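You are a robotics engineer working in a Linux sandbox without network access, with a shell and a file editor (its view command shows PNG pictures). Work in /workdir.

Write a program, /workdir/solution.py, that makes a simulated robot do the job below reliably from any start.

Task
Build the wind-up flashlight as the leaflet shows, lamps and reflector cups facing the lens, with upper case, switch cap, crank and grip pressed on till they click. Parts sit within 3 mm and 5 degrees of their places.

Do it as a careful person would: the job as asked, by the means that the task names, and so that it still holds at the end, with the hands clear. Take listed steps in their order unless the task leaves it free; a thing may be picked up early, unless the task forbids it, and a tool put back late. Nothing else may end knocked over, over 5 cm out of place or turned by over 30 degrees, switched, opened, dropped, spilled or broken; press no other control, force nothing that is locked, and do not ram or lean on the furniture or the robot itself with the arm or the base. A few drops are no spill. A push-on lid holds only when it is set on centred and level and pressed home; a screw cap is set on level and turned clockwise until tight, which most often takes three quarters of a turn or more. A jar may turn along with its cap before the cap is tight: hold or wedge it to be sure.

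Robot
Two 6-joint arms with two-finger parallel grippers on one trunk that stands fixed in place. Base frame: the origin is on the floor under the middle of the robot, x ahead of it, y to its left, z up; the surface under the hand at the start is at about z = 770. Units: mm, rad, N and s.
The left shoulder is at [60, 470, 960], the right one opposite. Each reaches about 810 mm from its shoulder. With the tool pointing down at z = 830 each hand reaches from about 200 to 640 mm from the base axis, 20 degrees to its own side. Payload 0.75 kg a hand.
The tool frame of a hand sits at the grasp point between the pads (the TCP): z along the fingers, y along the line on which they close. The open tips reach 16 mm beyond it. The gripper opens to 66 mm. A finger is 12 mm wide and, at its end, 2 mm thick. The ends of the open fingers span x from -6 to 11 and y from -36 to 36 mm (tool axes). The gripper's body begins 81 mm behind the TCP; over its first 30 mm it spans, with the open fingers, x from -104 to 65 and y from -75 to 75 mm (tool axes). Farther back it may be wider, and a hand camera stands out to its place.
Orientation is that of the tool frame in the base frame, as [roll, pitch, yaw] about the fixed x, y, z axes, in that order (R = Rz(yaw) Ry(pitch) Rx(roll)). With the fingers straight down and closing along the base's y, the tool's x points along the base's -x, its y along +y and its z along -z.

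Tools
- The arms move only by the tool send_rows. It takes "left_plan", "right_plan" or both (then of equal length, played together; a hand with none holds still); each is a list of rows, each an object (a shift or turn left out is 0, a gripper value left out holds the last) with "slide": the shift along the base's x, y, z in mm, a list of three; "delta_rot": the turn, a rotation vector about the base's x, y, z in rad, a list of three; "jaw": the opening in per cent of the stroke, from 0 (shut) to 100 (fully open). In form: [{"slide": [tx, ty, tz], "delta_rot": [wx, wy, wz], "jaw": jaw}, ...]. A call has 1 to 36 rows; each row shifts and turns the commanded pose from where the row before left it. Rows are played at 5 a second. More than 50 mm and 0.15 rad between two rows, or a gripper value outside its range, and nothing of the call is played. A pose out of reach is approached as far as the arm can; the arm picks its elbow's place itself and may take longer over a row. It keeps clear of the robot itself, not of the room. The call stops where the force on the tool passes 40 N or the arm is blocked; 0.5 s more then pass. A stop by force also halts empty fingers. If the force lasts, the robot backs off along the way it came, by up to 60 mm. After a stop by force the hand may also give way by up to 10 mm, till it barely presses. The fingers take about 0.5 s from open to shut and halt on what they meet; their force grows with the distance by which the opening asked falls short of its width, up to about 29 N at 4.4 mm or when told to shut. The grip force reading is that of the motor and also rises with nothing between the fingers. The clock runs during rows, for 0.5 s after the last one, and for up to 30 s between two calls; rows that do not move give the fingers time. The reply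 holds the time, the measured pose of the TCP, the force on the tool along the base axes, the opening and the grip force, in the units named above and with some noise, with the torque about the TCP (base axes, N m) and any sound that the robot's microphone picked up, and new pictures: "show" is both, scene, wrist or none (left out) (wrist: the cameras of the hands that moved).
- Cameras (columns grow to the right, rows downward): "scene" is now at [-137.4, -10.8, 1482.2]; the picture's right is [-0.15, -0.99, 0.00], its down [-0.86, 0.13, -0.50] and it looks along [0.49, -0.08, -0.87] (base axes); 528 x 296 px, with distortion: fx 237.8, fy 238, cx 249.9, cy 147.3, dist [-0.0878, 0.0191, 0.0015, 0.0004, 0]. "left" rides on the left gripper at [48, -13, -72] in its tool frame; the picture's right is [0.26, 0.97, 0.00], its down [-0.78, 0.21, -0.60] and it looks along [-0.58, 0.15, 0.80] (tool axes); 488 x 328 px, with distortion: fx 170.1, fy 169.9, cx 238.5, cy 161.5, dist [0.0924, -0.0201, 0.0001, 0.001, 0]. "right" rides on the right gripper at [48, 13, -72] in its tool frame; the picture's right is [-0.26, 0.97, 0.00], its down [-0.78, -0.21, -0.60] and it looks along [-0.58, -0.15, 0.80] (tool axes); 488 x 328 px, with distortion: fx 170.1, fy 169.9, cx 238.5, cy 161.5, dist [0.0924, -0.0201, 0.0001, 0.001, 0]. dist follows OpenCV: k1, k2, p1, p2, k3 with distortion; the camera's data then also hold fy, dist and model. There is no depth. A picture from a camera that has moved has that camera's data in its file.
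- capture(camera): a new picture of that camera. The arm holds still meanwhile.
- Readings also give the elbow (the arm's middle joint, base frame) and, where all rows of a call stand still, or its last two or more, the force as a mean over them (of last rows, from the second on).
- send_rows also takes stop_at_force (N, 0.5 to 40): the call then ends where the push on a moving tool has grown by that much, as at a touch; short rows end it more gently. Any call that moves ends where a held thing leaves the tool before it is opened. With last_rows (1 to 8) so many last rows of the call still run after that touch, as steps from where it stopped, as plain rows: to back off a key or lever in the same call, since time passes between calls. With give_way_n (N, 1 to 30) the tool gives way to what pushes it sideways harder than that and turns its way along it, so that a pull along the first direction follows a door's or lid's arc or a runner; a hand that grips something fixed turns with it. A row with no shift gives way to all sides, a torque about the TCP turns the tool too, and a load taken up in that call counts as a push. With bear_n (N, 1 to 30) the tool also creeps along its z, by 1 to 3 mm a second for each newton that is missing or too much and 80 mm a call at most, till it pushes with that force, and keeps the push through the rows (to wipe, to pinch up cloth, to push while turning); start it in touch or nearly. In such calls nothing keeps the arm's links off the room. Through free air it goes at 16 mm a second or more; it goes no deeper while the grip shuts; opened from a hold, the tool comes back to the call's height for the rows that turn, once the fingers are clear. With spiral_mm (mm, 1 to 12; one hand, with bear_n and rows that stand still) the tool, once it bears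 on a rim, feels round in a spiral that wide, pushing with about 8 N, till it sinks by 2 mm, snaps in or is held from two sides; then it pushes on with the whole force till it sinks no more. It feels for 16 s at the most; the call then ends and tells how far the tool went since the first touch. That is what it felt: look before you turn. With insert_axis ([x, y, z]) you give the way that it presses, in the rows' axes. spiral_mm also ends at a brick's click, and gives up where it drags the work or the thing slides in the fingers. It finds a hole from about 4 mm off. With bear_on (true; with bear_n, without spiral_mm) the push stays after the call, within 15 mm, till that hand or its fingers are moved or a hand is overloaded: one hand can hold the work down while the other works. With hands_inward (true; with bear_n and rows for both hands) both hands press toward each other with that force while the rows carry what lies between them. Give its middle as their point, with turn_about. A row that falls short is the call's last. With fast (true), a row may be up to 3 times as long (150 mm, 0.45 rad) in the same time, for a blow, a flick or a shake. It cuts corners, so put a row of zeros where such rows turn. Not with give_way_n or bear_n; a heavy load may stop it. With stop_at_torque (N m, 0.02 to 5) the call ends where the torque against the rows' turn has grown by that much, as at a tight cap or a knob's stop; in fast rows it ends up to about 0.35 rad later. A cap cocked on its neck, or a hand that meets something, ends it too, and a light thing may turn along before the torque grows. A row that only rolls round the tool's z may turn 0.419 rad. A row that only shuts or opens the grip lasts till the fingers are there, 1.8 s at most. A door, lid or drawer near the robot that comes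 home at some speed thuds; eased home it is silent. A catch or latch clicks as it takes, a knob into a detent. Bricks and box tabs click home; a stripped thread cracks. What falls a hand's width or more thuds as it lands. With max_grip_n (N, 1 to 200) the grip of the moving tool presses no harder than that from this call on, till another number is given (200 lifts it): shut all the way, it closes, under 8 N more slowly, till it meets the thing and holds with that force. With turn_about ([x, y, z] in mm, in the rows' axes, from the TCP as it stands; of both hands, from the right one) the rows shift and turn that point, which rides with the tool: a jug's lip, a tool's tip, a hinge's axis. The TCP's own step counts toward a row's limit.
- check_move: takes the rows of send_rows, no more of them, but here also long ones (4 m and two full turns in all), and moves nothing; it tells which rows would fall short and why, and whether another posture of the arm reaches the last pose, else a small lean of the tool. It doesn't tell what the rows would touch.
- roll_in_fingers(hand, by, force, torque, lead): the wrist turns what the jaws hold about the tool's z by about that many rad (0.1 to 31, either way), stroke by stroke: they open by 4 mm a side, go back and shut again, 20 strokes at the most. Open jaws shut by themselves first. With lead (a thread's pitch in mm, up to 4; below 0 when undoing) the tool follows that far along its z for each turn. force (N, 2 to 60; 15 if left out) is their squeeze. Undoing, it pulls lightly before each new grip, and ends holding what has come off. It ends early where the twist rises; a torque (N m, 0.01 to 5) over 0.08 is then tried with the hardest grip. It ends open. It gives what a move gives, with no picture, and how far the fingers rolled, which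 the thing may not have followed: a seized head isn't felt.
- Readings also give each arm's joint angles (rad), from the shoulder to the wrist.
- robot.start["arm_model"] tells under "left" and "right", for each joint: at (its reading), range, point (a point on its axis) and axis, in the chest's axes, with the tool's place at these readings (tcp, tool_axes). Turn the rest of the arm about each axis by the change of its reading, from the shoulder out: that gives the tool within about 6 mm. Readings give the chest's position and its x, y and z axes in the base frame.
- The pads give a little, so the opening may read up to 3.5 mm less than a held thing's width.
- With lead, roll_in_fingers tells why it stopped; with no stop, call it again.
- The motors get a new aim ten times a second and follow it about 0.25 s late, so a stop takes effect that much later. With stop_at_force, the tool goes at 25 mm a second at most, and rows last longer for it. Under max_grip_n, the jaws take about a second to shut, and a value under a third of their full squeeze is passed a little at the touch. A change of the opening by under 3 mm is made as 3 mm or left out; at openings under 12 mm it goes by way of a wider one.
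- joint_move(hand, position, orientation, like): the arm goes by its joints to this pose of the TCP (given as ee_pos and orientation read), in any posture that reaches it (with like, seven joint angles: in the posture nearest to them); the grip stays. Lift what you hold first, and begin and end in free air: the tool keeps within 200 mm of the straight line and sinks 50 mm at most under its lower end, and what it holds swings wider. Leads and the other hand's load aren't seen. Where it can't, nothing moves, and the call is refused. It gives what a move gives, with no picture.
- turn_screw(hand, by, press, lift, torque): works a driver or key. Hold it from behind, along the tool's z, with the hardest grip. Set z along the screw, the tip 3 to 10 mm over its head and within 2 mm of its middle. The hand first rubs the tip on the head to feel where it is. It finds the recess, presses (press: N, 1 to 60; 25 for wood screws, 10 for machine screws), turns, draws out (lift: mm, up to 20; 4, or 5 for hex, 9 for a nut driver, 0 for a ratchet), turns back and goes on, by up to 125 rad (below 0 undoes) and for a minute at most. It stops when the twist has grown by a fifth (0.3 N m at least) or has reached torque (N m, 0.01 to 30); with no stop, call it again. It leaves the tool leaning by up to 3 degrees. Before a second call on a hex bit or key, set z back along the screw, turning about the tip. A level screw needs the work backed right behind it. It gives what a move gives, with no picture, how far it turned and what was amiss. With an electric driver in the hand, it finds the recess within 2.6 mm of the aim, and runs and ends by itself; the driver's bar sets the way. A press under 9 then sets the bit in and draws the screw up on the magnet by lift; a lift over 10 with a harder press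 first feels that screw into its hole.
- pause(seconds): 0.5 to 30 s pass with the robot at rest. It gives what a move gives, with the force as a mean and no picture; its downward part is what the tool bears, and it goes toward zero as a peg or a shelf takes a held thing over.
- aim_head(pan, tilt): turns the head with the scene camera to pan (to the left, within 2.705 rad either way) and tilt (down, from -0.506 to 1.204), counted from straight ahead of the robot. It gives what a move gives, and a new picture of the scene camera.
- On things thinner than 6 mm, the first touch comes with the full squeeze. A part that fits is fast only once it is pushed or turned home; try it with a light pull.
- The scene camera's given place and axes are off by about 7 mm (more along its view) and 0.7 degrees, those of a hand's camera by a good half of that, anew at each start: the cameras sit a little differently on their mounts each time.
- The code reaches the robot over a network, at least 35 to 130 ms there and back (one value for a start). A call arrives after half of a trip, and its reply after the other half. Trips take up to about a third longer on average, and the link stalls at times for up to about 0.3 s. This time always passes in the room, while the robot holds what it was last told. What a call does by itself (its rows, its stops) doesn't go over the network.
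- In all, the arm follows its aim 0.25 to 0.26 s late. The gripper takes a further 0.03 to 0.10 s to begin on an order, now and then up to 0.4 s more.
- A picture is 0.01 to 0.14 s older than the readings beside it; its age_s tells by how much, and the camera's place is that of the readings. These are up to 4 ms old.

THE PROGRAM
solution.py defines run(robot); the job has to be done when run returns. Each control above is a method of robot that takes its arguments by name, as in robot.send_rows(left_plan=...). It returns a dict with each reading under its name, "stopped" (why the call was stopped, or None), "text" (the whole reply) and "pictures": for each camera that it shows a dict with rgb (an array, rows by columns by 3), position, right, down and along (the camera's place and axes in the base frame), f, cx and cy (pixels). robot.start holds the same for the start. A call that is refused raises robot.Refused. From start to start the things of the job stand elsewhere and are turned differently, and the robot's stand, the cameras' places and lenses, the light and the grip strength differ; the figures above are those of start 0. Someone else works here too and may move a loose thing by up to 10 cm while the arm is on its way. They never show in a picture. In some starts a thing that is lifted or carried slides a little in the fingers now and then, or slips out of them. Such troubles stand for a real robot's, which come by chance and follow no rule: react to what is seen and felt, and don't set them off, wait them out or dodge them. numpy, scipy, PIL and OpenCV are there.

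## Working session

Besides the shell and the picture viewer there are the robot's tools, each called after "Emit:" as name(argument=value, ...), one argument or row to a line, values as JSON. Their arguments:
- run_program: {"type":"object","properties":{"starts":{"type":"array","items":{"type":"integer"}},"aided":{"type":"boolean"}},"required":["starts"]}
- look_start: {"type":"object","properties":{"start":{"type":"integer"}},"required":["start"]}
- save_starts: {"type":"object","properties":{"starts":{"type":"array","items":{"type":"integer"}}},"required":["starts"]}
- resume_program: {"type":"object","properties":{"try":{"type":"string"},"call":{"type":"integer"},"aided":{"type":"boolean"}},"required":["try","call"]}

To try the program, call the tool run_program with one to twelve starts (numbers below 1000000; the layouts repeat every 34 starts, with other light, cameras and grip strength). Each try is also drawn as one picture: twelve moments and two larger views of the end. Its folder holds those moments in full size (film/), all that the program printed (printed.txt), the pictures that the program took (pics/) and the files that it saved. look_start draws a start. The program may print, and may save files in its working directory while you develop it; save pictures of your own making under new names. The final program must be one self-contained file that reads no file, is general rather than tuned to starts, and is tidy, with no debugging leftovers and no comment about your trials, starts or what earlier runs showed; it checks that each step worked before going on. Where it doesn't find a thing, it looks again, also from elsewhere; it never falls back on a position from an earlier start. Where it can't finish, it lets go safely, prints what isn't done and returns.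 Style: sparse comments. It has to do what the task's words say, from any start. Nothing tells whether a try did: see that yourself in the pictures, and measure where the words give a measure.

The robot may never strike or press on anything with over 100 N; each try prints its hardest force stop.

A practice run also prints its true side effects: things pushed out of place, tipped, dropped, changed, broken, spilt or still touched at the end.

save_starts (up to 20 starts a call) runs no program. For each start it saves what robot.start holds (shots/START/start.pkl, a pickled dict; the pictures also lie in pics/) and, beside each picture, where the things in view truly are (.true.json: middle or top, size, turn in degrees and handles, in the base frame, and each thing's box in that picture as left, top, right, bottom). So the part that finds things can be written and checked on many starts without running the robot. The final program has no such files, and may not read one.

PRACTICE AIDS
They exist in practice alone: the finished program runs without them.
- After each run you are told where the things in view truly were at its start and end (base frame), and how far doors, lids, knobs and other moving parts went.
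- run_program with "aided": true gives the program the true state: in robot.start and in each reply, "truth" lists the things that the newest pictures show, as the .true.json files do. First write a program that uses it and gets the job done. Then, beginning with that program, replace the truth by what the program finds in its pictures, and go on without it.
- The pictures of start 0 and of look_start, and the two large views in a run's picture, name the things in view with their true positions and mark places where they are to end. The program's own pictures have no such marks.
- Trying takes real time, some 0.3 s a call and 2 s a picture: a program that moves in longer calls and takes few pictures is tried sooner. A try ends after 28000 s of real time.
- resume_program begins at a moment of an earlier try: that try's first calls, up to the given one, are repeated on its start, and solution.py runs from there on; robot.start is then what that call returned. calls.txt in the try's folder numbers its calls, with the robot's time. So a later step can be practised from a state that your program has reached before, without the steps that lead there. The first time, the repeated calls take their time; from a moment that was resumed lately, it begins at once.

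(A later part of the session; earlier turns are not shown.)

```bash
cd /workdir; cat src/i_job.py
```

```text
# ---------------------------------------------------------------- keeping track of the bench

class Missing(Exception):
    """Something that cannot be found; the job ends."""


class Part:
    """felt: the hand has just left it where it is thought to be; odds: the log odds that it is that way round;
    dislike: extra costs of grasps already tried."""

    def __init__(self, name, kind, host=None, place=I4):
        self.name, self.kind, self.host, self.place = name, kind, host, place
        self.pose, self.built, self.snapped, self.felt, self.odds = None, False, False, False, 0.0
        self.dislike = np.zeros((2, len(kind.grasps)))

    @property
    def centre(self):
        return apply(self.pose, self.kind.middle)

    @property
    def seat(self):
        T = self.host.pose @ self.place
        return frame(self.place[:3, :3], T[:3, 3]) if self.host.kind.spins else T

    def misplacement(self):
        """How far the part is beside its seat and above it, and by how many degrees it is turned."""
        D = inv(self.seat) @ self.pose @ self.kind.turns
        off, axes = apply(D[0], self.kind.middle) - self.kind.middle, [2] if self.kind.spins else [0, 1, 2]
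        return norm(off[:2]), off[2], np.arccos(np.clip(D[:, axes, axes].min(1).max(), -1, 1)) / DEG

    def sits(self, leniency=1.0):
        """The pictures tell the tilt of a small part only roughly, but one that is perched on its seat is well off."""
        beside, above, turned = self.misplacement()
        return np.hypot(beside, above) < 2.3 * leniency and turned < (3.5 + 70 / self.kind.radius) * leniency

    def is_engaged(self):
        beside, above, turned = self.misplacement()
        return beside < 5 and above < self.kind.entry - 1 and turned < 16

    def is_on_case(self):
        return self.pose is not None and (np.abs(self.centre[:2]) < [78, 30]).all()


def kit():
    """The parts by name, as far as the leaflet and the fixtures tell where they are."""
    parts = {'lower case': Part('lower case', LOWER_CASE)}
    for name, kind, host, place in STEPS:
        parts[name] = Part(name, kind, parts[host], place)
    for name, x in zip(('lower case', 'lamp board', 'lens'), (0, *HOLDERS)):
        parts[name].pose = shift(x)
    return parts


# Where each arm looks on its side of the bench, and from which direction.
SURVEY = [(30, -30, (0, -0.5, 1)), (20, 0, (0.7, 0, 1)), (60, 0, (-0.4, -0.5, 1)), (60, -130, (0.3, 0.3, 1)),
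          (200, -130, (0, -0.3, 1)), (310, -110, (-0.3, 0, 1)), (290, 20, (0, -0.4, 1)), (230, 65, (-0.2, -0.3, 1)),
          (150, 30, (0.4, -0.3, 1))]


class Workshop:
    """The robot at its bench: it keeps track of the arms, the cameras and the parts."""

    def __init__(self, robot):
        self.robot, self.kit = robot, kit()
        self.arms = [Arm(robot, name) for name in ('left', 'right')]
        self.parts = [self.kit[step[0]] for step in STEPS]
        self.active, self.views, self.strays, self.random = None, [], [], np.random.default_rng(0)

    def bodies(self, *but):
        return [(p.kind.shape, p.pose) for p in self.parts if p.pose is not None and p not in but]

    def bench(self, *but):
        return [(FIXTURES if any(p.kind is LOWER_CASE for p in but) else BENCH, I4)]

    def scenery(self, *but):
        return self.bench(*but) + [(TABLE_TOP, I4)] + self.bodies(*but)

    def terrain(self, *but):
        return Terrain(self.bench(*but) + self.bodies(*but) + self.strays)

    @property
    def case(self):
        return self.kit['upper case' if self.kit['upper case'].snapped else 'lower case']

    def topmost(self, part):
        """The last of the parts that lie over a part in the case, or that part itself."""
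        for other in self.parts[self.parts.index(part) + 1:]:
            if part.is_on_case() and other.is_on_case():
                if norm((other.centre - part.centre)[:2]) < (other.kind.size[0] + part.kind.size[0]) / 2:
                    return self.topmost(other)
        return part

    def go(self, arm, T, jaw, terrain, load=np.zeros((0, 3)), spare=0):
        points = np.vstack([finger_points(max(arm.width, jaw or 0))[::7], BODY, load])
        for _ in range(2):
            arm.travel(T, lambda S: terrain.lift(shift(z=-spare) @ S, points) if terrain else 0, jaw)
            if norm(gap(T, arm.pose) * [1, 1, 1, 200, 200, 200]) < 30:
                return
        raise Trouble(f'the {arm.name} arm does not get there')

    def park(self, arm):
        T = arm.calibration.room @ frame(DOWN, (300, -430 * arm.side, 1000))
        self.go(arm, T, 66, self.terrain() if arm.calibration.room is not I4 else None)

    def use(self, arm):
        if self.active not in (None, arm):
            self.park(self.active)
        self.active = arm

    def find_bench(self):
        for arm in self.arms:
            self.park(arm)
        for pan, tilt in (0, 1.0), (0, 0.85), (0.25, 0.95), (-0.25, 0.95):
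            bench = bench_in(self.robot.aim_head(pan=pan, tilt=tilt)['pictures']['scene'])
            if bench is not None:
                for arm in self.arms:
                    arm.calibration.room = inv(bench)
                return
        raise Missing('the lower case was not found')

    def loosen(self, mm):
        for arm in self.arms:
            arm.calibration.loosen(mm)

    def place_view(self, arm, shot, tries=2, learn=True, held=()):
        """The view of a shot, placed by the bench that it shows, and how well that fits; it also calibrates the arm."""
        origin = np.zeros(3)
        T, doubt = arm.calibration.expect(shot[1], origin)
        view = arm.view(*shot)
        view.bodies += [(shape, inv(arm.mount) @ H) for shape, H in held]
        others = self.scenery()[1:]
        fit = hunt([view], BENCH, I4, inv(doubt), others, tries)
        if learn and fit.score < 0.35:
            pushed = np.diag([1, 1, 0, 0, 0, MAT_LEVER ** -2]) * 7 ** 2
            wide = hunt([view], BENCH, I4, inv(doubt + pushed), others, 8)
            if wide.score > max(1.2 * fit.score + 0.03, 0.27):
                fit = wide
                self.loosen(7)
        if fit.score > 0.15:
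            view.pose = inv(fit.T) @ view.pose
            if learn:
                arm.calibration.learn(shot[1], origin, inv(fit.T) @ T, inv(fit.info))
        return view, fit.score

    def look(self, arm, held=()):
        return self.place_view(arm, arm.shot(), held=held)[0]

    def survey_shots(self, arm, vary=0.0):
        self.use(arm)
        terrain, shots, mirror = self.terrain(), [], np.array([arm.side, 1, 1])
        for x, y, wish in SURVEY:
            change = self.random.normal(size=(2, 3)) * [[20, 20, 0], [0.3, 0.3, 0]] * vary
            target, wish = np.array([[x, y, 0], wish]) * mirror + change
            T = lookout(arm, terrain, target, 205, wish, 60)[0]
            if T is not None:
                with suppress(Trouble):
                    self.go(arm, T, 66, terrain, spare=45)
                    shots.append(arm.shot())
        return shots

    def calibrate(self, arm):
        """Surveys the arm's side of the bench and learns the arm's errors from it; returns the views."""
        blank = arm.calibration
        for vary in 0, 1, 1:
            shots, results = self.survey_shots(arm, vary), []
            arm.find_fingers(shots)
            for first in range(3):
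                arm.calibration = deepcopy(blank)
                order = shots[first:3] + shots[:first] + shots[3:]
                scores = [self.place_view(arm, shot, (32, 12, 8, 4)[min(k, 3)])[1] for k, shot in enumerate(order)]
                results.append((np.mean(scores[:4]), arm.calibration))
                if results[-1][0] > 0.36:
                    break
            score, arm.calibration = max(results, key=lambda r: r[0])
            if score > 0.2:
                return [self.place_view(arm, shot, learn=False)[0] for shot in shots]
            arm.calibration = blank
        raise Missing(f'the {arm.name} camera does not find the bench')

    def survey(self):
        return [self.place_view(arm, shot)[0] for arm in self.arms for shot in self.survey_shots(arm, 1)]

    def take_stock(self, views):
        """Checks where the loose parts are thought to be, and looks for those that are not there."""
        loose = [self.kit[name] for name in EASIEST_TO_TELL if not self.kit[name].built]
        for part in loose:
            nearest = [] if part.pose is None else nearest_views(views, part.centre, 3)
            if nearest and self.fit(part, nearest, 2, 3).support < 0.55 * part.kind.plain:
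                part.pose = None
        for part in loose:
            if part.pose is None:
                fit = find(part.kind, views, self.bodies())
                part.pose = fit and fit.T

    def close_views(self, centre, bearings=(0, 100, -100, 180, 50, -50), distance=140):
        """Three views of a place from different sides."""
        terrain, views, eyes = self.terrain(), [], []
        first = self.active if abs(centre[0]) < 80 else self.arms[int(centre[0] > 0)]
        for arm in sorted(self.arms, key=lambda arm: arm is not first):
            home = unit((apply(arm.calibration.room, shoulder(arm.side)) - centre) * [1, 1, 0])
            for bearing in bearings:
                T = lookout(arm, terrain, centre, distance, rot(EZ * bearing * DEG) @ home * 0.75 + EZ, 25)[0]
                if T is None or any(norm((T @ arm.mount)[:3, 3] - eye) < 40 for eye in eyes):
                    continue
                self.use(arm)
                eyes.append((T @ arm.mount)[:3, 3])
                with suppress(Trouble):
                    self.go(arm, T, 66, terrain)
                    views.append(self.look(arm))
                if len(views) == 3:
                    break
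            if len(views) > 1:
                self.views = views
                return views
        raise Trouble('the place cannot be seen')

    def more_views(self, centre):
        with suppress(Trouble):
            return self.close_views(centre, (50, -50, 140, -140, 0), 112)
        return []

    def is_free(self, kind, T):
        """Looks whether anything unknown lies where a part is to be put down, and keeps that in mind."""
        known = len(self.strays)
        with suppress(Trouble):
            for mask, _ in Overview(self.close_views(apply(T, kind.middle)), self.bodies()).blobs():
                cells = Overview.CELLS[mask]
                if (np.abs(apply(inv(T), cells) - kind.middle) < kind.size / 2 + 10).all(1).any():
                    self.strays.append((Shape([box(*zip(cells.min(0), cells.max(0) + 25 * EZ), VOID)], 1000), I4))
        return len(self.strays) == known

    def fit(self, part, views, mm, degrees, tries=1, T=None):
        """A fit of a part near the pose T, or near where it is thought to be."""
        T = part.pose if T is None else T
        return hunt(views, part.kind.shape, T, about(spread(mm, degrees), T[:3, :3] @ part.kind.middle), self.scenery(part), tries)

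    def find_crank(self, views):
        """The crank turns on its shaft at a touch, so it is looked for all the way round."""
        crank = self.kit['crank']
        info, others = spread(1.5, [3, 3, 7]), self.scenery(crank, self.kit['grip'])
        around = [frame(rot(EZ * a * DEG), crank.seat[:3, 3]) @ turn(-5 * DEG * EY) for a in range(0, 360, 8)]
        stayed = hunt(views, CRANK.shape, crank.pose, info, others, 16)
        swung = max((Fit(views, CRANK.shape, T, info, others) for T in around), key=merit)
        fit = swung if merit(swung) > 1.15 * merit(stayed) else stayed
        if fit.support > 0.4 * CRANK.plain:
            crank.pose = fit.T

    def refit_host(self, part, views):
        """The case is loose in its jig and takes along what is built into it; the crank has play of its own."""
        lower, case, crank = self.kit['lower case'], self.case, self.kit['crank']
        level = frame(rot(EZ * heading(case.pose)), (*case.pose[:2, 3], case.place[2, 3]))
        fit = hunt(views, case.kind.shape, level, spread([0.6, 0.6, 0.25], [0.3, 0.3, 0.6]), self.scenery(case))
        if fit.support > 0.4 * case.kind.plain:
            moved = fit.T @ inv(case.pose)
            for other in self.kit.values():
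                if other.built or other in (lower, case):
                    other.pose = moved @ other.pose
        if part.host is not crank or not crank.built:
            return
        if len(views) > 1:
            self.find_crank(views)
        else:
            fit = hunt(views, CRANK.shape, crank.pose, spread([0.6, 0.6, 0.4], [1.5, 1.5, 4]), self.scenery(crank), 4)
            if fit.support > 0.4 * CRANK.plain:
                crank.pose = fit.T

    def toppled(self, part, views):
        """The best fit of a round part that has fallen over near its place."""
        kind, centre = part.kind, part.centre
        for step, mm, tries in (np.pi / 3, [8, 6, 3], 16), (np.pi / 12, 2.5, 4):
            poses = [frame(R, centre - R @ kind.middle) for R in headings(kind, unit(3 * EX + EZ), step)]
            best = max((self.fit(part, views, mm, 12, tries, T) for T in poses), key=merit)
            centre = apply(best.T, kind.middle)
        return best

    def astray(self, part, views):
        """Likely fits of a part that lies anyhow on the case."""
        kind, others = part.kind, [(BENCH, I4)] + self.bodies(*(p for p in self.parts if not p.built))
        fits = [(self.fit(part, views, [8, 5, 6], 25, 96), 0.55)]
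        if kind.spins and kind.size[2] > 0.95 * kind.size[0]:
            fits.append((self.toppled(part, views), 0.68))
        return [fit for fit, least in fits if fit.support > least * kind.plain and not intrudes(kind, fit.T, others, 2.5)
                and apply(fit.T, kind.shape.points)[:, 2].min() > FLOOR - 2.5]

    def track(self, part, views, least=0.5):
        """Fits a part that is on the case; whether it shows. The reflector shows less there, as it mirrors the case."""
        self.refit_host(part, views)
        plain = part.kind.plain * (0.72 if part.kind is REFLECTOR else 1)
        near = about(spread([0.8, 0.8, 1.5], 2.5), part.pose[:3, :3] @ part.kind.middle)
        others = self.scenery(part)
        best = max(hunt(views, part.kind.shape, part.pose, near, others, 2),
                   Fit(views, part.kind.shape, part.pose, near, others), key=lambda fit: fit.support)
        for T in [part.pose, part.seat] if part.kind is GRIP and part.host.built else [part.pose]:
            fit = self.fit(part, views, [3, 3, 4], 10, 16, T)
            if fit.support * min(fit.count / (best.count + 1), 1) ** 0.6 > max(1.25 * best.support + 0.02, 0.55 * plain):
                best = fit
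        if best.support < 0.62 * plain and not part.built and not part.snapped:
            best = max([fit for fit in self.astray(part, views) if fit.support > 1.5 * best.support], key=merit, default=best)
        if best.support > least * plain:
            part.pose = best.T
        return best.support > least * plain
< truncated lines 304-525 >
...  caught = max(min(kind.entry - 2 - kind.give, 0.62 * kind.entry), depth + 1)
        if kind.aside.any():
            arm.settle(point, goal + 0.7 * kind.aside + EZ * (kind.entry + 1.5), 1.0, 3)
        arm.settle(point, goal + EZ * (kind.entry + 1.8), 0.35)
        heights = [np.inf, arm.lower(point, goal, depth - 0.7 * kind.give, kind.entry - 1.5 - kind.give)]
        while caught < heights[-1] < heights[-2] - 1.5 and arm.snaps == snaps:
            arm.feel_round(3.5)
            heights.append(apply(arm.pose, point)[2] - goal[2])
        return heights[-1] <= caught and abs(apply(arm.pose, point)[0] - goal[0]) < 4.5 or arm.snaps > snaps

    def push_grip(self, arm, point, seat):
        """Leads the crank by the grip to the middle of the cap, off which it tends to slide, and pushes; whether it snapped."""
        snaps, middle = arm.snaps, self.kit['crank'].seat[1, 3]
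        for _ in range(3):
            arm.ease()
            here = apply(arm.pose, point)
            if abs(here[1] - middle) > 13:
                break
            with suppress(Trouble):
                arm.settle(point, np.array([here[0], middle, here[2] + 0.5]), 1.0, 4)
            arm.lower(point, np.array([here[0], middle, seat]), -GRIP.give - 1, force=7)
            if arm.snaps > snaps or arm.push(point, 31, seat - 2.5 - 2 * GRIP.give):
                break
        return arm.snaps > snaps

    def insert(self, arm, T):
        """Sets the held part into its seat and pushes it home."""
        part, snaps = self.held[0], arm.snaps
        kind, self.reviewed = part.kind, False

        def rise():
            return apply(T, kind.middle)[2] - apply(part.seat, kind.middle)[2]

        def mark(X):
            """The point of the tool that is to meet the seat's point X, and that place."""
            point = apply(self.held[1] @ inv(T) @ shift(z=rise()) @ part.seat, X)
            return point, apply(part.seat, X + EZ * kind.entry) - EZ * kind.entry

        for _ in range(2 if kind is UPPER_CASE else 3):
            T = self.carry(arm, T, seats(part), kind.aside + EZ * (kind.entry + 9 - rise()), SEAT_PLAY, True)
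            point, goal = mark(kind.nose)
            engaged = (self.hook_over if kind is UPPER_CASE else self.descend)(arm, point, goal, rise())
            self.check_hold(arm)
            if engaged:
                break
            arm.ease()
            self.loosen(1.0)
            arm.rise(max(goal[2] + kind.entry + 8 - apply(arm.pose, point)[2], 6))
        else:
            part.odds -= 1.2 * kind.spins
            raise Trouble(f'the {part.name} does not find its seat')
        point, goal = mark(np.zeros(3))
        if arm.snaps > snaps:
            part.snapped = kind.clicks
        elif kind is GRIP:
            part.snapped = self.push_grip(arm, point, goal[2])
            swing = (apply(arm.pose, point) - goal) * EY
            T, goal = shift(*swing) @ T, goal + swing
        else:
            if apply(arm.pose, point)[2] - goal[2] > rise() + 1.5 + kind.clicks:
                arm.lower(point, goal, rise(), np.inf, 8)
            part.snapped = kind.clicks and (arm.snaps > snaps or arm.push(point, 31, goal[2] - 2.5))
        part.felt = self.holds(arm) and norm(apply(arm.pose, point) - goal - EZ * rise()) < 9
        self.let_go(arm, SEAT_PLAY)
        part.pose = shift(z=-rise()) @ T

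    def press(self, part):
        """Presses a part home with the shut fingertips; whether there was room to."""
        kind, terrain = part.kind, self.terrain()
        top = apply(part.pose, kind.top) if kind.clicks else part.centre + kind.top - kind.middle
        poses = LOOKOUTS.copy()
        poses[:, :3, 3] = top + EZ * 3 - poses[:, :3, :3] @ PAD
        choices = [cheapest(poses, strain(arm, poses) + (arm is not self.active), lambda T: terrain.crowding(T, 0))
                   for arm in self.arms]
        arm, (T, _) = min(zip(self.arms, choices), key=lambda choice: choice[1][1])
        if T is None:
            return False
        self.reviewed = False
        self.use(arm)
        self.go(arm, shift(z=22) @ T, 0, terrain)
        self.look(arm)
        self.hover(arm, shift(z=8) @ T)
        self.look(arm)
        tips = PAD + np.array([[-4.85, 0, 0], [4.85, 0, 0]])
        lowness = np.exp(-(tips - PAD) @ T[2, :3] / 0.7)
        point, snaps = lowness @ tips / lowness.sum(), arm.snaps
        depth = -max(part.misplacement()[1], 0) - 3 - kind.give
        arm.settle(point, top + EZ * 3)
        height = arm.lower(point, top, depth, 0, 7)
        if kind.clicks and not part.snapped:
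            part.snapped = arm.snaps > snaps or height > depth + 0.4 and arm.push(point, 33, top[2] + depth - 2)
        arm.ease()
        self.loosen(1.0)
        arm.rise(15)
        return True

    def drags_case(self, arm, height):
        """Whether the case has come along with the held part, which was lifted by a height."""
        (part, H, _), case = self.held, self.case
        view = arm.view(*arm.shot())
        view.bodies.append((part.kind.shape, inv(arm.mount) @ H))

        def fit_at(S, degrees):
            others = [(FIXTURES, I4)] + [(shape, S @ T) for shape, T in self.bodies(part, case)]
            return hunt([view], case.kind.shape, S @ case.pose, spread(0.8, degrees), others, 4)

        stayed, lifted = fit_at(I4, 0.5), fit_at(shift(z=height), 2)
        return lifted.count > 40 and lifted.support > max(1.3 * stayed.support, 0.5 * case.kind.plain)

    def move(self, part, goals):
        """Makes one move of a part toward one of goals; None stands for its seat."""
        for graze in 0, 0.5, 2, 4:
            move = plan(self.arms, part, goals or seats(part), self.terrain(part), graze)
            if move is not None:
                break
        else:
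            return False
        k, grasp, part.pose, T, last = move
        arm, width, to_seat = self.arms[k], part.kind.widths[grasp], last and not goals
        if not to_seat and len(self.strays) < 4 and not self.is_free(part.kind, T):
            return True
        part.dislike[k, grasp] += 1.0
        part.dislike[k, part.kind.widths == width] += 0.7
        self.grasp(arm, part, part.kind.grasps[grasp], width, graze)
        start, part.felt = apply(arm.pose, PAD), False
        arm.rise(max(part.kind.entry + 5, 12) if part.is_on_case() else 12)
        if not self.holds(arm):
            if arm.width > 0.7:
                arm.lower(PAD, start, 2)
            raise Trouble(f'the {part.name} has slipped')
        if part.is_on_case() and self.drags_case(arm, apply(arm.pose, PAD)[2] - start[2]):
            part.dislike[:, part.kind.widths == width] += 2
            arm.lower(PAD, start, 0)
            raise Trouble(f'the {part.name} is stuck in the case')
        part.pose = None
        if to_seat:
            self.insert(arm, T)
        else:
            self.put_down(arm, T)
        return True

    def put_aside(self, part):
        part.built = False
        self.seek(part)
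        return self.move(part, resting_places(part.kind, self.terrain()))

    def make_room(self, part):
        """Takes away the loose part that lies nearest to one that cannot be reached."""
        self.strays = []
        near = [p for p in self.parts if not p.built and p is not part and p.pose is not None
                and norm(p.centre - part.centre) < p.kind.radius + part.kind.radius + 45]
        if not any(map(self.put_aside, sorted(near, key=lambda p: norm(p.centre - part.centre) - p.kind.radius)[:2])):
            raise Trouble(f'the {part.name} cannot be grasped')

    def advance(self, part):
        """One move toward a part's seat, or a step that has to come before that."""
        top, closing = self.topmost(part), part.kind is UPPER_CASE
        if part.is_on_case() and not part.kind.clicks:
            self.level_case()
        if top is not part or closing and part.is_on_case():
            if not self.put_aside(top):
                raise Trouble(f'the {top.name} cannot be taken off')
        elif (closing or part is self.kit['small gear']) and not self.reviewed:
            self.review(part)
        elif not self.move(part, None):
            self.make_room(part)

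    def free_hand(self):
        """After a mishap: lifts the hand clear and puts down what it still holds."""
        arm = self.active
        near = self.terrain().clearance(arm.pose[None], finger_points(arm.width))[0] < 3
        if self.held is None:
            if near or arm.force > arm.TOUCH:
                arm.ease()
                arm.rise(25)
            return
        part, H, width = self.held
        arm.grip(0)
        if part.pose is not None or arm.width < 0.7 or near and not self.holds(arm):
            pose, under = part.pose, apply(arm.pose, PAD) * [1, 1, 0]
            self.let_go(arm, SEAT_PLAY if part.is_on_case() else PICK_PLAY)
            part.pose = set_down(part.kind, np.eye(3), under) if pose is None else pose
            return
        arm.ease()
        arm.rise(12)
        terrain, R = self.terrain(), (arm.pose @ H)[:3, :3]
        hanging = [(shift(z=z) @ set_down(part.kind, R, spot), 6 + z / 2)
                   for spot in terrain.free_spots(20) for z in (0, 4, 10, 18)]
        T = best_place(arm, part.kind, H, resting_places(part.kind, terrain) + hanging, terrain, arm.width + PICK_PLAY)
        if T is None:
            raise Trouble(f'there is no room to put the {part.name} down')
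        self.convey(arm, shift(z=15) @ T @ inv(H))
        arm.lower(PAD, apply(T @ inv(H), PAD), -0.3)
        part.felt = self.holds(arm)
        self.let_go(arm, PICK_PLAY)

    def build(self, part):
        """Goes on with a part until it is seen in its seat, or has clicked."""
        part.built, pressed, self.strays = False, False, []
        for _ in range(28 if part.kind.clicks else 16):
            try:
                self.free_hand()
                if part.snapped:
                    self.track(part, self.close_views(part.centre))
                    part.built = True
                elif part.kind is GRIP and not self.crank_is_home():
                    continue
                else:
                    part.built = self.seek(part) and not part.kind.clicks and part.sits()
                if part.built:
                    return
                pressed = not pressed and part.is_engaged() and self.press(part)
                if not pressed:
                    self.advance(part)
            except Trouble as trouble:
                print(f'{part.name}: {trouble}')
        raise Missing(f'the {part.name} does not go into its place')

    def lead(self, part, motions, riders=()):
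        """Takes a part where it is and leads it through some motions, with the parts that ride along."""
        k, grasp, part.pose = plan_stroke(self.arms, part, motions, self.terrain(part))
        arm = self.arms[k]
        part.dislike[k, grasp] += 0.5
        self.grasp(arm, part, part.kind.grasps[grasp], part.kind.widths[grasp])
        holds = [inv(arm.pose) @ rider.pose for rider in riders]
        for T in motions @ arm.pose:
            arm.line(T, free=False)
            arm.step(PAD, apply(T, PAD), free=False)
            for rider, H in zip(riders, holds):
                rider.pose = arm.pose @ H
        self.let_go(arm, PICK_PLAY)

    def level_case(self):
        """Sets the lower case back if the last views show that it has ridden up on a rail of its jig."""
        case = copy(self.kit['lower case'])
        fit = hunt(self.views, case.kind.shape, I4, spread([1.5, 3, 3], [5, 1.5, 1]), self.scenery(case), 16)
        if fit.support > 0.6 * case.kind.plain and (fit.T[2, 3] > 2.2 or angle(fit.T[:3, 2], EZ) > 4 * DEG):
            case.pose, downhill = fit.T, 1.3 * np.clip(fit.T[:2, 2] / 0.02, -1, 1)
            self.lead(case, np.array([shift(*downhill - fit.T[:2, 3], 1), shift(*downhill, 0.5) @ inv(fit.T)]))
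            raise Trouble('the lower case had tipped in its jig')

    def review(self, cover):
        """Before a part covers the earlier ones: builds anew what has come out of its seat."""
        inner = self.parts[:self.parts.index(cover)]
        for x in -30, 50:
            views = self.close_views(np.array([x, 0, 20.0]))
            self.level_case()
            for part in inner:
                if part.built and abs(part.centre[0] - x) < 40:
                    part.built = self.track(part, views) and part.sits(1.5)
        for part in inner:
            if not part.built:
                self.build(part)
        self.reviewed = True

    def swing_crank(self, by):
        """Takes the crank, by its grip if that is fast, lifts its arm level and winds it on by an angle."""
        crank, grip = self.kit['crank'], self.kit['grip']
        level = frame(rot(EZ * heading(crank.pose)), crank.seat[:3, 3])
        path = [level @ turn(EZ * a) for a in np.linspace(0, by, 2 + int(abs(by) / 0.2))]
        motions = np.array(path + [path[-1] @ turn(-3 * DEG * EY)]) @ inv(crank.pose)
        self.lead(grip if grip.snapped else crank, motions, [crank])

    def crank_is_home(self):
        """Whether the crank's arm lies on the switch cap; if not, it is swung toward it."""
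        crank, grip = self.kit['crank'], self.kit['grip']
        if not self.reviewed:
            self.refit_host(grip, self.close_views(crank.centre))
        if grip.snapped:
            grip.pose = grip.seat
        left = wrap(heading(self.kit['upper case'].pose) + np.pi - heading(crank.pose))
        self.reviewed = abs(left) < 9 * DEG
        if not self.reviewed:
            self.swing_crank(np.clip(left, -0.9, 0.9))
        return self.reviewed

    def rest_crank(self):
        """Sees to it that the crank's arm lies on the switch cap and its hub is down."""
        crank = self.kit['crank']
        for _ in range(8):
            try:
                self.free_hand()
                if self.crank_is_home() and (angle(crank.pose[:3, 2], EZ) < 5.3 * DEG or not self.press(crank)):
                    return
            except Trouble as trouble:
                print(f'crank: {trouble}')
        raise Missing('the crank does not rest on the switch cap')

    def work(self):
        self.find_bench()
        self.take_stock(sum((self.calibrate(arm) for arm in self.arms), []))
        for part in self.parts:
            self.build(part)
        self.rest_crank()

    def withdraw(self):
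        for _ in range(2):
            with suppress(Trouble):
                self.free_hand()
        for _ in range(2):
            with suppress(Trouble):
                if self.active:
                    self.park(self.active)
                return


def run(robot):
    builder = Builder(robot)
    try:
        builder.work()
        print('The flashlight is built.')
    except (Trouble, Missing) as trouble:
        print(f'Stopped: {trouble}. Not mounted:', ', '.join(p.name for p in builder.parts if not p.built) or 'nothing')
    finally:
        builder.withdraw()
```

```bash
cd /workdir; sed -n 300,530p src/i_job.py
```

```text
            best = max([fit for fit in self.astray(part, views) if fit.support > 1.5 * best.support], key=merit, default=best)
        if best.support > least * plain:
            part.pose = best.T
        return best.support > least * plain

    def inspect(self, part, centre, least=1.0):
        """Looks at a place from near by; whether the part rests there."""
        kind, views = part.kind, self.close_views(centre)
        rivals = [p for p in self.parts if not p.built and p.pose is not None and norm(p.centre - centre) < 12]
        others = self.scenery(part, *rivals)
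        fit, stayed = locate(kind, views, centre, others, 4), False
        if part.pose is not None:
            fit = max(fit, polish(kind, views, self.fit(part, views, [2, 2, 1], 3), others, 3), key=merit)
            stayed = part.felt and norm(apply(fit.T, kind.middle) - part.centre) < 6
        doubted = [p for p in self.parts if not p.built and p.kind is not UPPER_CASE]
        if not convinces(kind, fit, 0.6 if stayed else least) or intrudes(kind, fit.T, self.bodies(part, *doubted)):
            return False
        if norm(apply(fit.T, kind.middle) - centre) > 22:
            part.pose, part.felt = fit.T, False
            return self.inspect(part, part.centre, least)
        if kind.wrong is not None:
            T, end = fit.T, kind.wrong[::-1]
            odds = part.odds * np.round(end @ T[:3, :3].T @ part.pose[:3, :3] @ end) if stayed else 0.0
            fit, part.odds = right_way_round(kind, views, T, others, odds)
            if part.odds < 0.14:
                fit, part.odds = right_way_round(kind, views + self.more_views(apply(T, kind.middle)), T, others, odds)
        for rival in rivals:
            rival.pose = None
        part.pose = fit.T
        return True

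    def seek(self, part):
        """Finds a part, looking ever more widely, as someone may have moved it; False if other parts hide it."""
        if part.is_on_case():
            views = self.close_views(part.centre)
            if self.track(part, views) or self.track(part, views + self.more_views(part.centre), 0.28 if part.felt else 0.45):
                return True
            if self.topmost(part) is not part:
                return False
        if part.pose is not None:
            if self.inspect(part, part.centre):
                return True
            part.pose, part.felt = None, False
            fit = find(part.kind, self.views, self.bodies())
            if fit and self.inspect(part, apply(fit.T, part.kind.middle)):
                return True
        for least, count in (1.0, 3), (0.9, 5), (0.85, 7), (0.75, 4):
            views, tried = self.survey(), []
            self.take_stock(views)
            spots = [] if part.pose is None else [part.centre]
            spots += candidates(part.kind, views, self.bodies(part))[:count]
            spots += candidates(part.kind, views, self.bodies(*(p for p in self.parts if not p.built)))[:4]
            del views
            for spot in spots:
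                if all(norm(spot - other) > 12 for other in tried):
                    tried.append(spot)
                    if self.inspect(part, spot, least):
                        return True
                    part.pose = None
            part.pose = part.seat
            if self.track(part, self.close_views(part.centre)):
                return True
            part.pose = None
        raise Missing(f'the {part.name} was not found')


# ---------------------------------------------------------------- handling the parts

class Builder(Workshop):
    """held: the part in the active hand, its pose there and the width by which it is held;
    reviewed: nothing has been set in or pressed since the mounted parts were looked over."""
    held, reviewed = None, False

    def hover(self, arm, T, tolerance=0.9):
        """Goes straight to a pose and sees to it that the tool is turned as asked."""
        arm.line(T)
        for _ in range(3):
            if norm(gap(T, arm.pose)[3:]) > tolerance * DEG:
                arm.line(T)

    def holds(self, arm):
        return max(0.7, self.held[2] - 4.5) < arm.width < self.held[2] + 2.2

    def check_hold(self, arm):
        if not self.holds(arm):
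            raise Trouble(f'the {self.held[0].name} is not in the fingers as it should be')

    def grasp(self, arm, part, G, width, graze=0):
        """Brings the fingers round a part by sight and shuts them."""
        kind, play = part.kind, TIGHT_PLAY if graze else PICK_PLAY
        overlap = np.clip(apply(part.pose, kind.shape.points)[:, 2].max() - apply(part.pose @ G, PAD)[2], 4, 12)
        self.use(arm)
        self.go(arm, shift(z=overlap + 26) @ part.pose @ G, np.clip(width + play, 4 + play, 66), self.terrain())
        for mm in 0.8, 0.4:
            fit = self.fit(part, [self.look(arm)], [mm, mm, 0.3], [1, 1, 0.5 + mm])
            if fit.count > 25 and fit.support < 0.35 * kind.plain:
                raise Trouble(f'the {part.name} is no longer there')
            part.pose = fit.T
            if mm > 0.5:
                self.hover(arm, shift(z=overlap + 9) @ part.pose @ G)
        goal = apply(part.pose @ G, PAD)
        arm.settle(PAD, goal + EZ * (overlap + 2), 0.8, 4)
        to_ground = np.ptp(apply(part.pose, kind.shape.points)[:, 2]) < 6
        if arm.lower(PAD, goal, -2.5 if to_ground else 0.8) > 2.5 + 0.6 * graze:
            raise Trouble('the fingers are blocked')
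        arm.ease()
        arm.settle(PAD, np.r_[goal[:2], apply(arm.pose, PAD)[2]] if to_ground else goal, 0.5, 3)
        miss = gap(inv(arm.pose) @ part.pose @ G @ shift(*PAD), shift(*PAD))
        arm.grip(0)
        self.held = part, nudge(shift(*PAD), miss * [1, 0, 1, 0, 1, 0]) @ shift(*-PAD) @ inv(G), width
        self.check_hold(arm)

    def convey(self, arm, T):
        part, H, _ = self.held
        self.go(arm, T, None, self.terrain(), apply(H, part.kind.shape.points[::5]))

    def hand_view(self, arm):
        part, H, _ = self.held
        view = self.look(arm, [(part.kind.shape, H)])
        view.bodies.pop()
        view.pose = arm.pose @ arm.mount
        return view

    def fit_held(self, arm, view, H, wide=False):
        """A fit of the held part near the pose H in the hand, and its weight as evidence."""
        part, tool = self.held[0], arm.pose
        mm, degrees, tries = ([3, 0.4, 3], [1.5, 10, 3], 16) if wide else ([0.5, 0.25, 0.4], [0.7, 1.7, 0.7], 1)
        info = about(spread(mm, degrees, tool[:3, :3]), tool[:3, :3] @ (PAD - H[:3, 3]))
        fit = hunt([view], part.kind.shape, tool @ H, info, self.scenery(part), tries)
        return inv(tool) @ fit.T, (fit.support - 0.02 * wide) * fit.count ** 0.6

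    def confirms(self, arm, H, rival):
        """Whether the held part also seems to sit at H rather than at a rival pose against another background."""
        start = arm.pose
        places = np.array([shift(x, y, 25) @ start for x, y in ((0, -50), (-45, -25), (45, -25), (-50, 0), (50, 0), (0, 0))])
        self.convey(arm, places[(strain(arm, places) + 0.5 * np.arange(len(places))).argmin()])
        view = self.hand_view(arm)
        weights = [self.fit_held(arm, view, S)[1] for S in (H, rival)]
        self.convey(arm, shift(z=14) @ start)
        self.hover(arm, start, 0.7)
        return weights[0] > 1.25 * weights[1]

    def in_hand(self, arm, host=False):
        """Looks how the part sits in the fingers, and with host where its seat is; returns how far it has slid."""
        part, H, width = self.held

        def distance(S):
            return np.abs(apply(S, part.kind.shape.points) - apply(H, part.kind.shape.points)).max()

        self.check_hold(arm)
        view = self.hand_view(arm)
        (now, weight), (slid, slid_weight) = (self.fit_held(arm, view, H, wide) for wide in (False, True))
        if slid_weight > 1.55 * weight and (distance(slid) < 2.5 or self.confirms(arm, slid, now)):
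            now = slid
        self.held = part, now, width
        if host:
            view.bodies.append((part.kind.shape, inv(arm.mount) @ now))
            self.refit_host(part, [view])
        return distance(now)

    def carry(self, arm, T, options, offset, play, host=False):
        """Brings the held part to an offset from the pose T, or from a better one of options if it slides in the fingers."""
        part, H, width = self.held
        near, far = shift(*offset), shift(*offset + 14 * EZ)
        self.convey(arm, far @ T @ inv(H))
        for looks in range(5):
            before = part.seat if host else I4
            slid = self.in_hand(arm, host)
            H, moved = self.held[1], (part.seat if host else I4) @ inv(before)
            T, options = moved @ T, [(moved @ S, cost) for S, cost in options]
            if slid < 1.5 and looks:
                return T
            if slid > 2:
                T = best_place(arm, part.kind, H, options, self.terrain(), width + play)
                if T is None:
                    break
                if norm(gap(T @ inv(H), arm.pose)[3:]) > 12 * DEG:
                    self.convey(arm, far @ T @ inv(H))
            self.hover(arm, near @ T @ inv(H), 0.7)
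        raise Trouble(f'the {part.name} has slid in the fingers')

    def let_go(self, arm, play):
        part, H, width = self.held
        if arm.width > 0.7:
            part.pose = arm.pose @ H
        arm.ease()
        arm.grip(min(max(width, arm.width) + play + 0.5, 66))
        self.held = None
        self.loosen(1.0)
        arm.rise(18)

    def put_down(self, arm, T):
        T = self.carry(arm, T, [(shift(z=z) @ T, z) for z in (0, 2, 4)], 10 * EZ, PICK_PLAY)
        arm.lower(PAD, apply(T @ inv(self.held[1]), PAD), -0.3)
        self.held[0].felt = True
        self.let_go(arm, PICK_PLAY)

    def hook_over(self, arm, point, goal, depth):
        """Lowers the upper case tilted, so that its low wall shoves the loose plates clear of the other; whether it is in."""
        level = arm.pose

        def tilted(side, y, z):
            R = rot(EX * side * 9 * DEG) @ level[:3, :3]
            return frame(R, goal + (0, side * y, z) - R @ point)

        sides = np.array([1, -1, 0])
        costs = strain(arm, np.array([tilted(side, 0, 12) for side in sides])) + [2, 2, 0] * self.random.random(3) + [0, 0, 12]
        side = sides[costs.argmin()]
        self.hover(arm, tilted(side, -3.5, 26))
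        arm.settle(point, goal + (0, -3.5 * side, 21), 0.5)
        arm.lower(point, goal - 3.5 * side * EY, 16)
        for y in side * np.array([2.3, 2.8, 1.5]):
            arm.ease()
            arm.settle(point, goal + (0, y, 16.2), 0.6, 4)
            if arm.lower(point, goal + y * EY, 8.5) < 9.2:
                break
        else:
            return False
        arm.line(tilted(0, 0, 7.5))
        arm.settle(point, goal + 6.5 * EZ, 0.6, 3)
        return arm.lower(point, goal, depth) < 5

    def descend(self, arm, point, goal, depth):
        """Lowers a point of the held part to a depth over its seat, feeling for the way in; whether it is in."""
        kind, snaps = self.held[0].kind, arm.snaps
        caught = max(min(kind.entry - 2 - kind.give, 0.62 * kind.entry), depth + 1)
        if kind.aside.any():
            arm.settle(point, goal + 0.7 * kind.aside + EZ * (kind.entry + 1.5), 1.0, 3)
        arm.settle(point, goal + EZ * (kind.entry + 1.8), 0.35)
        heights = [np.inf, arm.lower(point, goal, depth - 0.7 * kind.give, kind.entry - 1.5 - kind.give)]
        while caught < heights[-1] < heights[-2] - 1.5 and arm.snaps == snaps:
```

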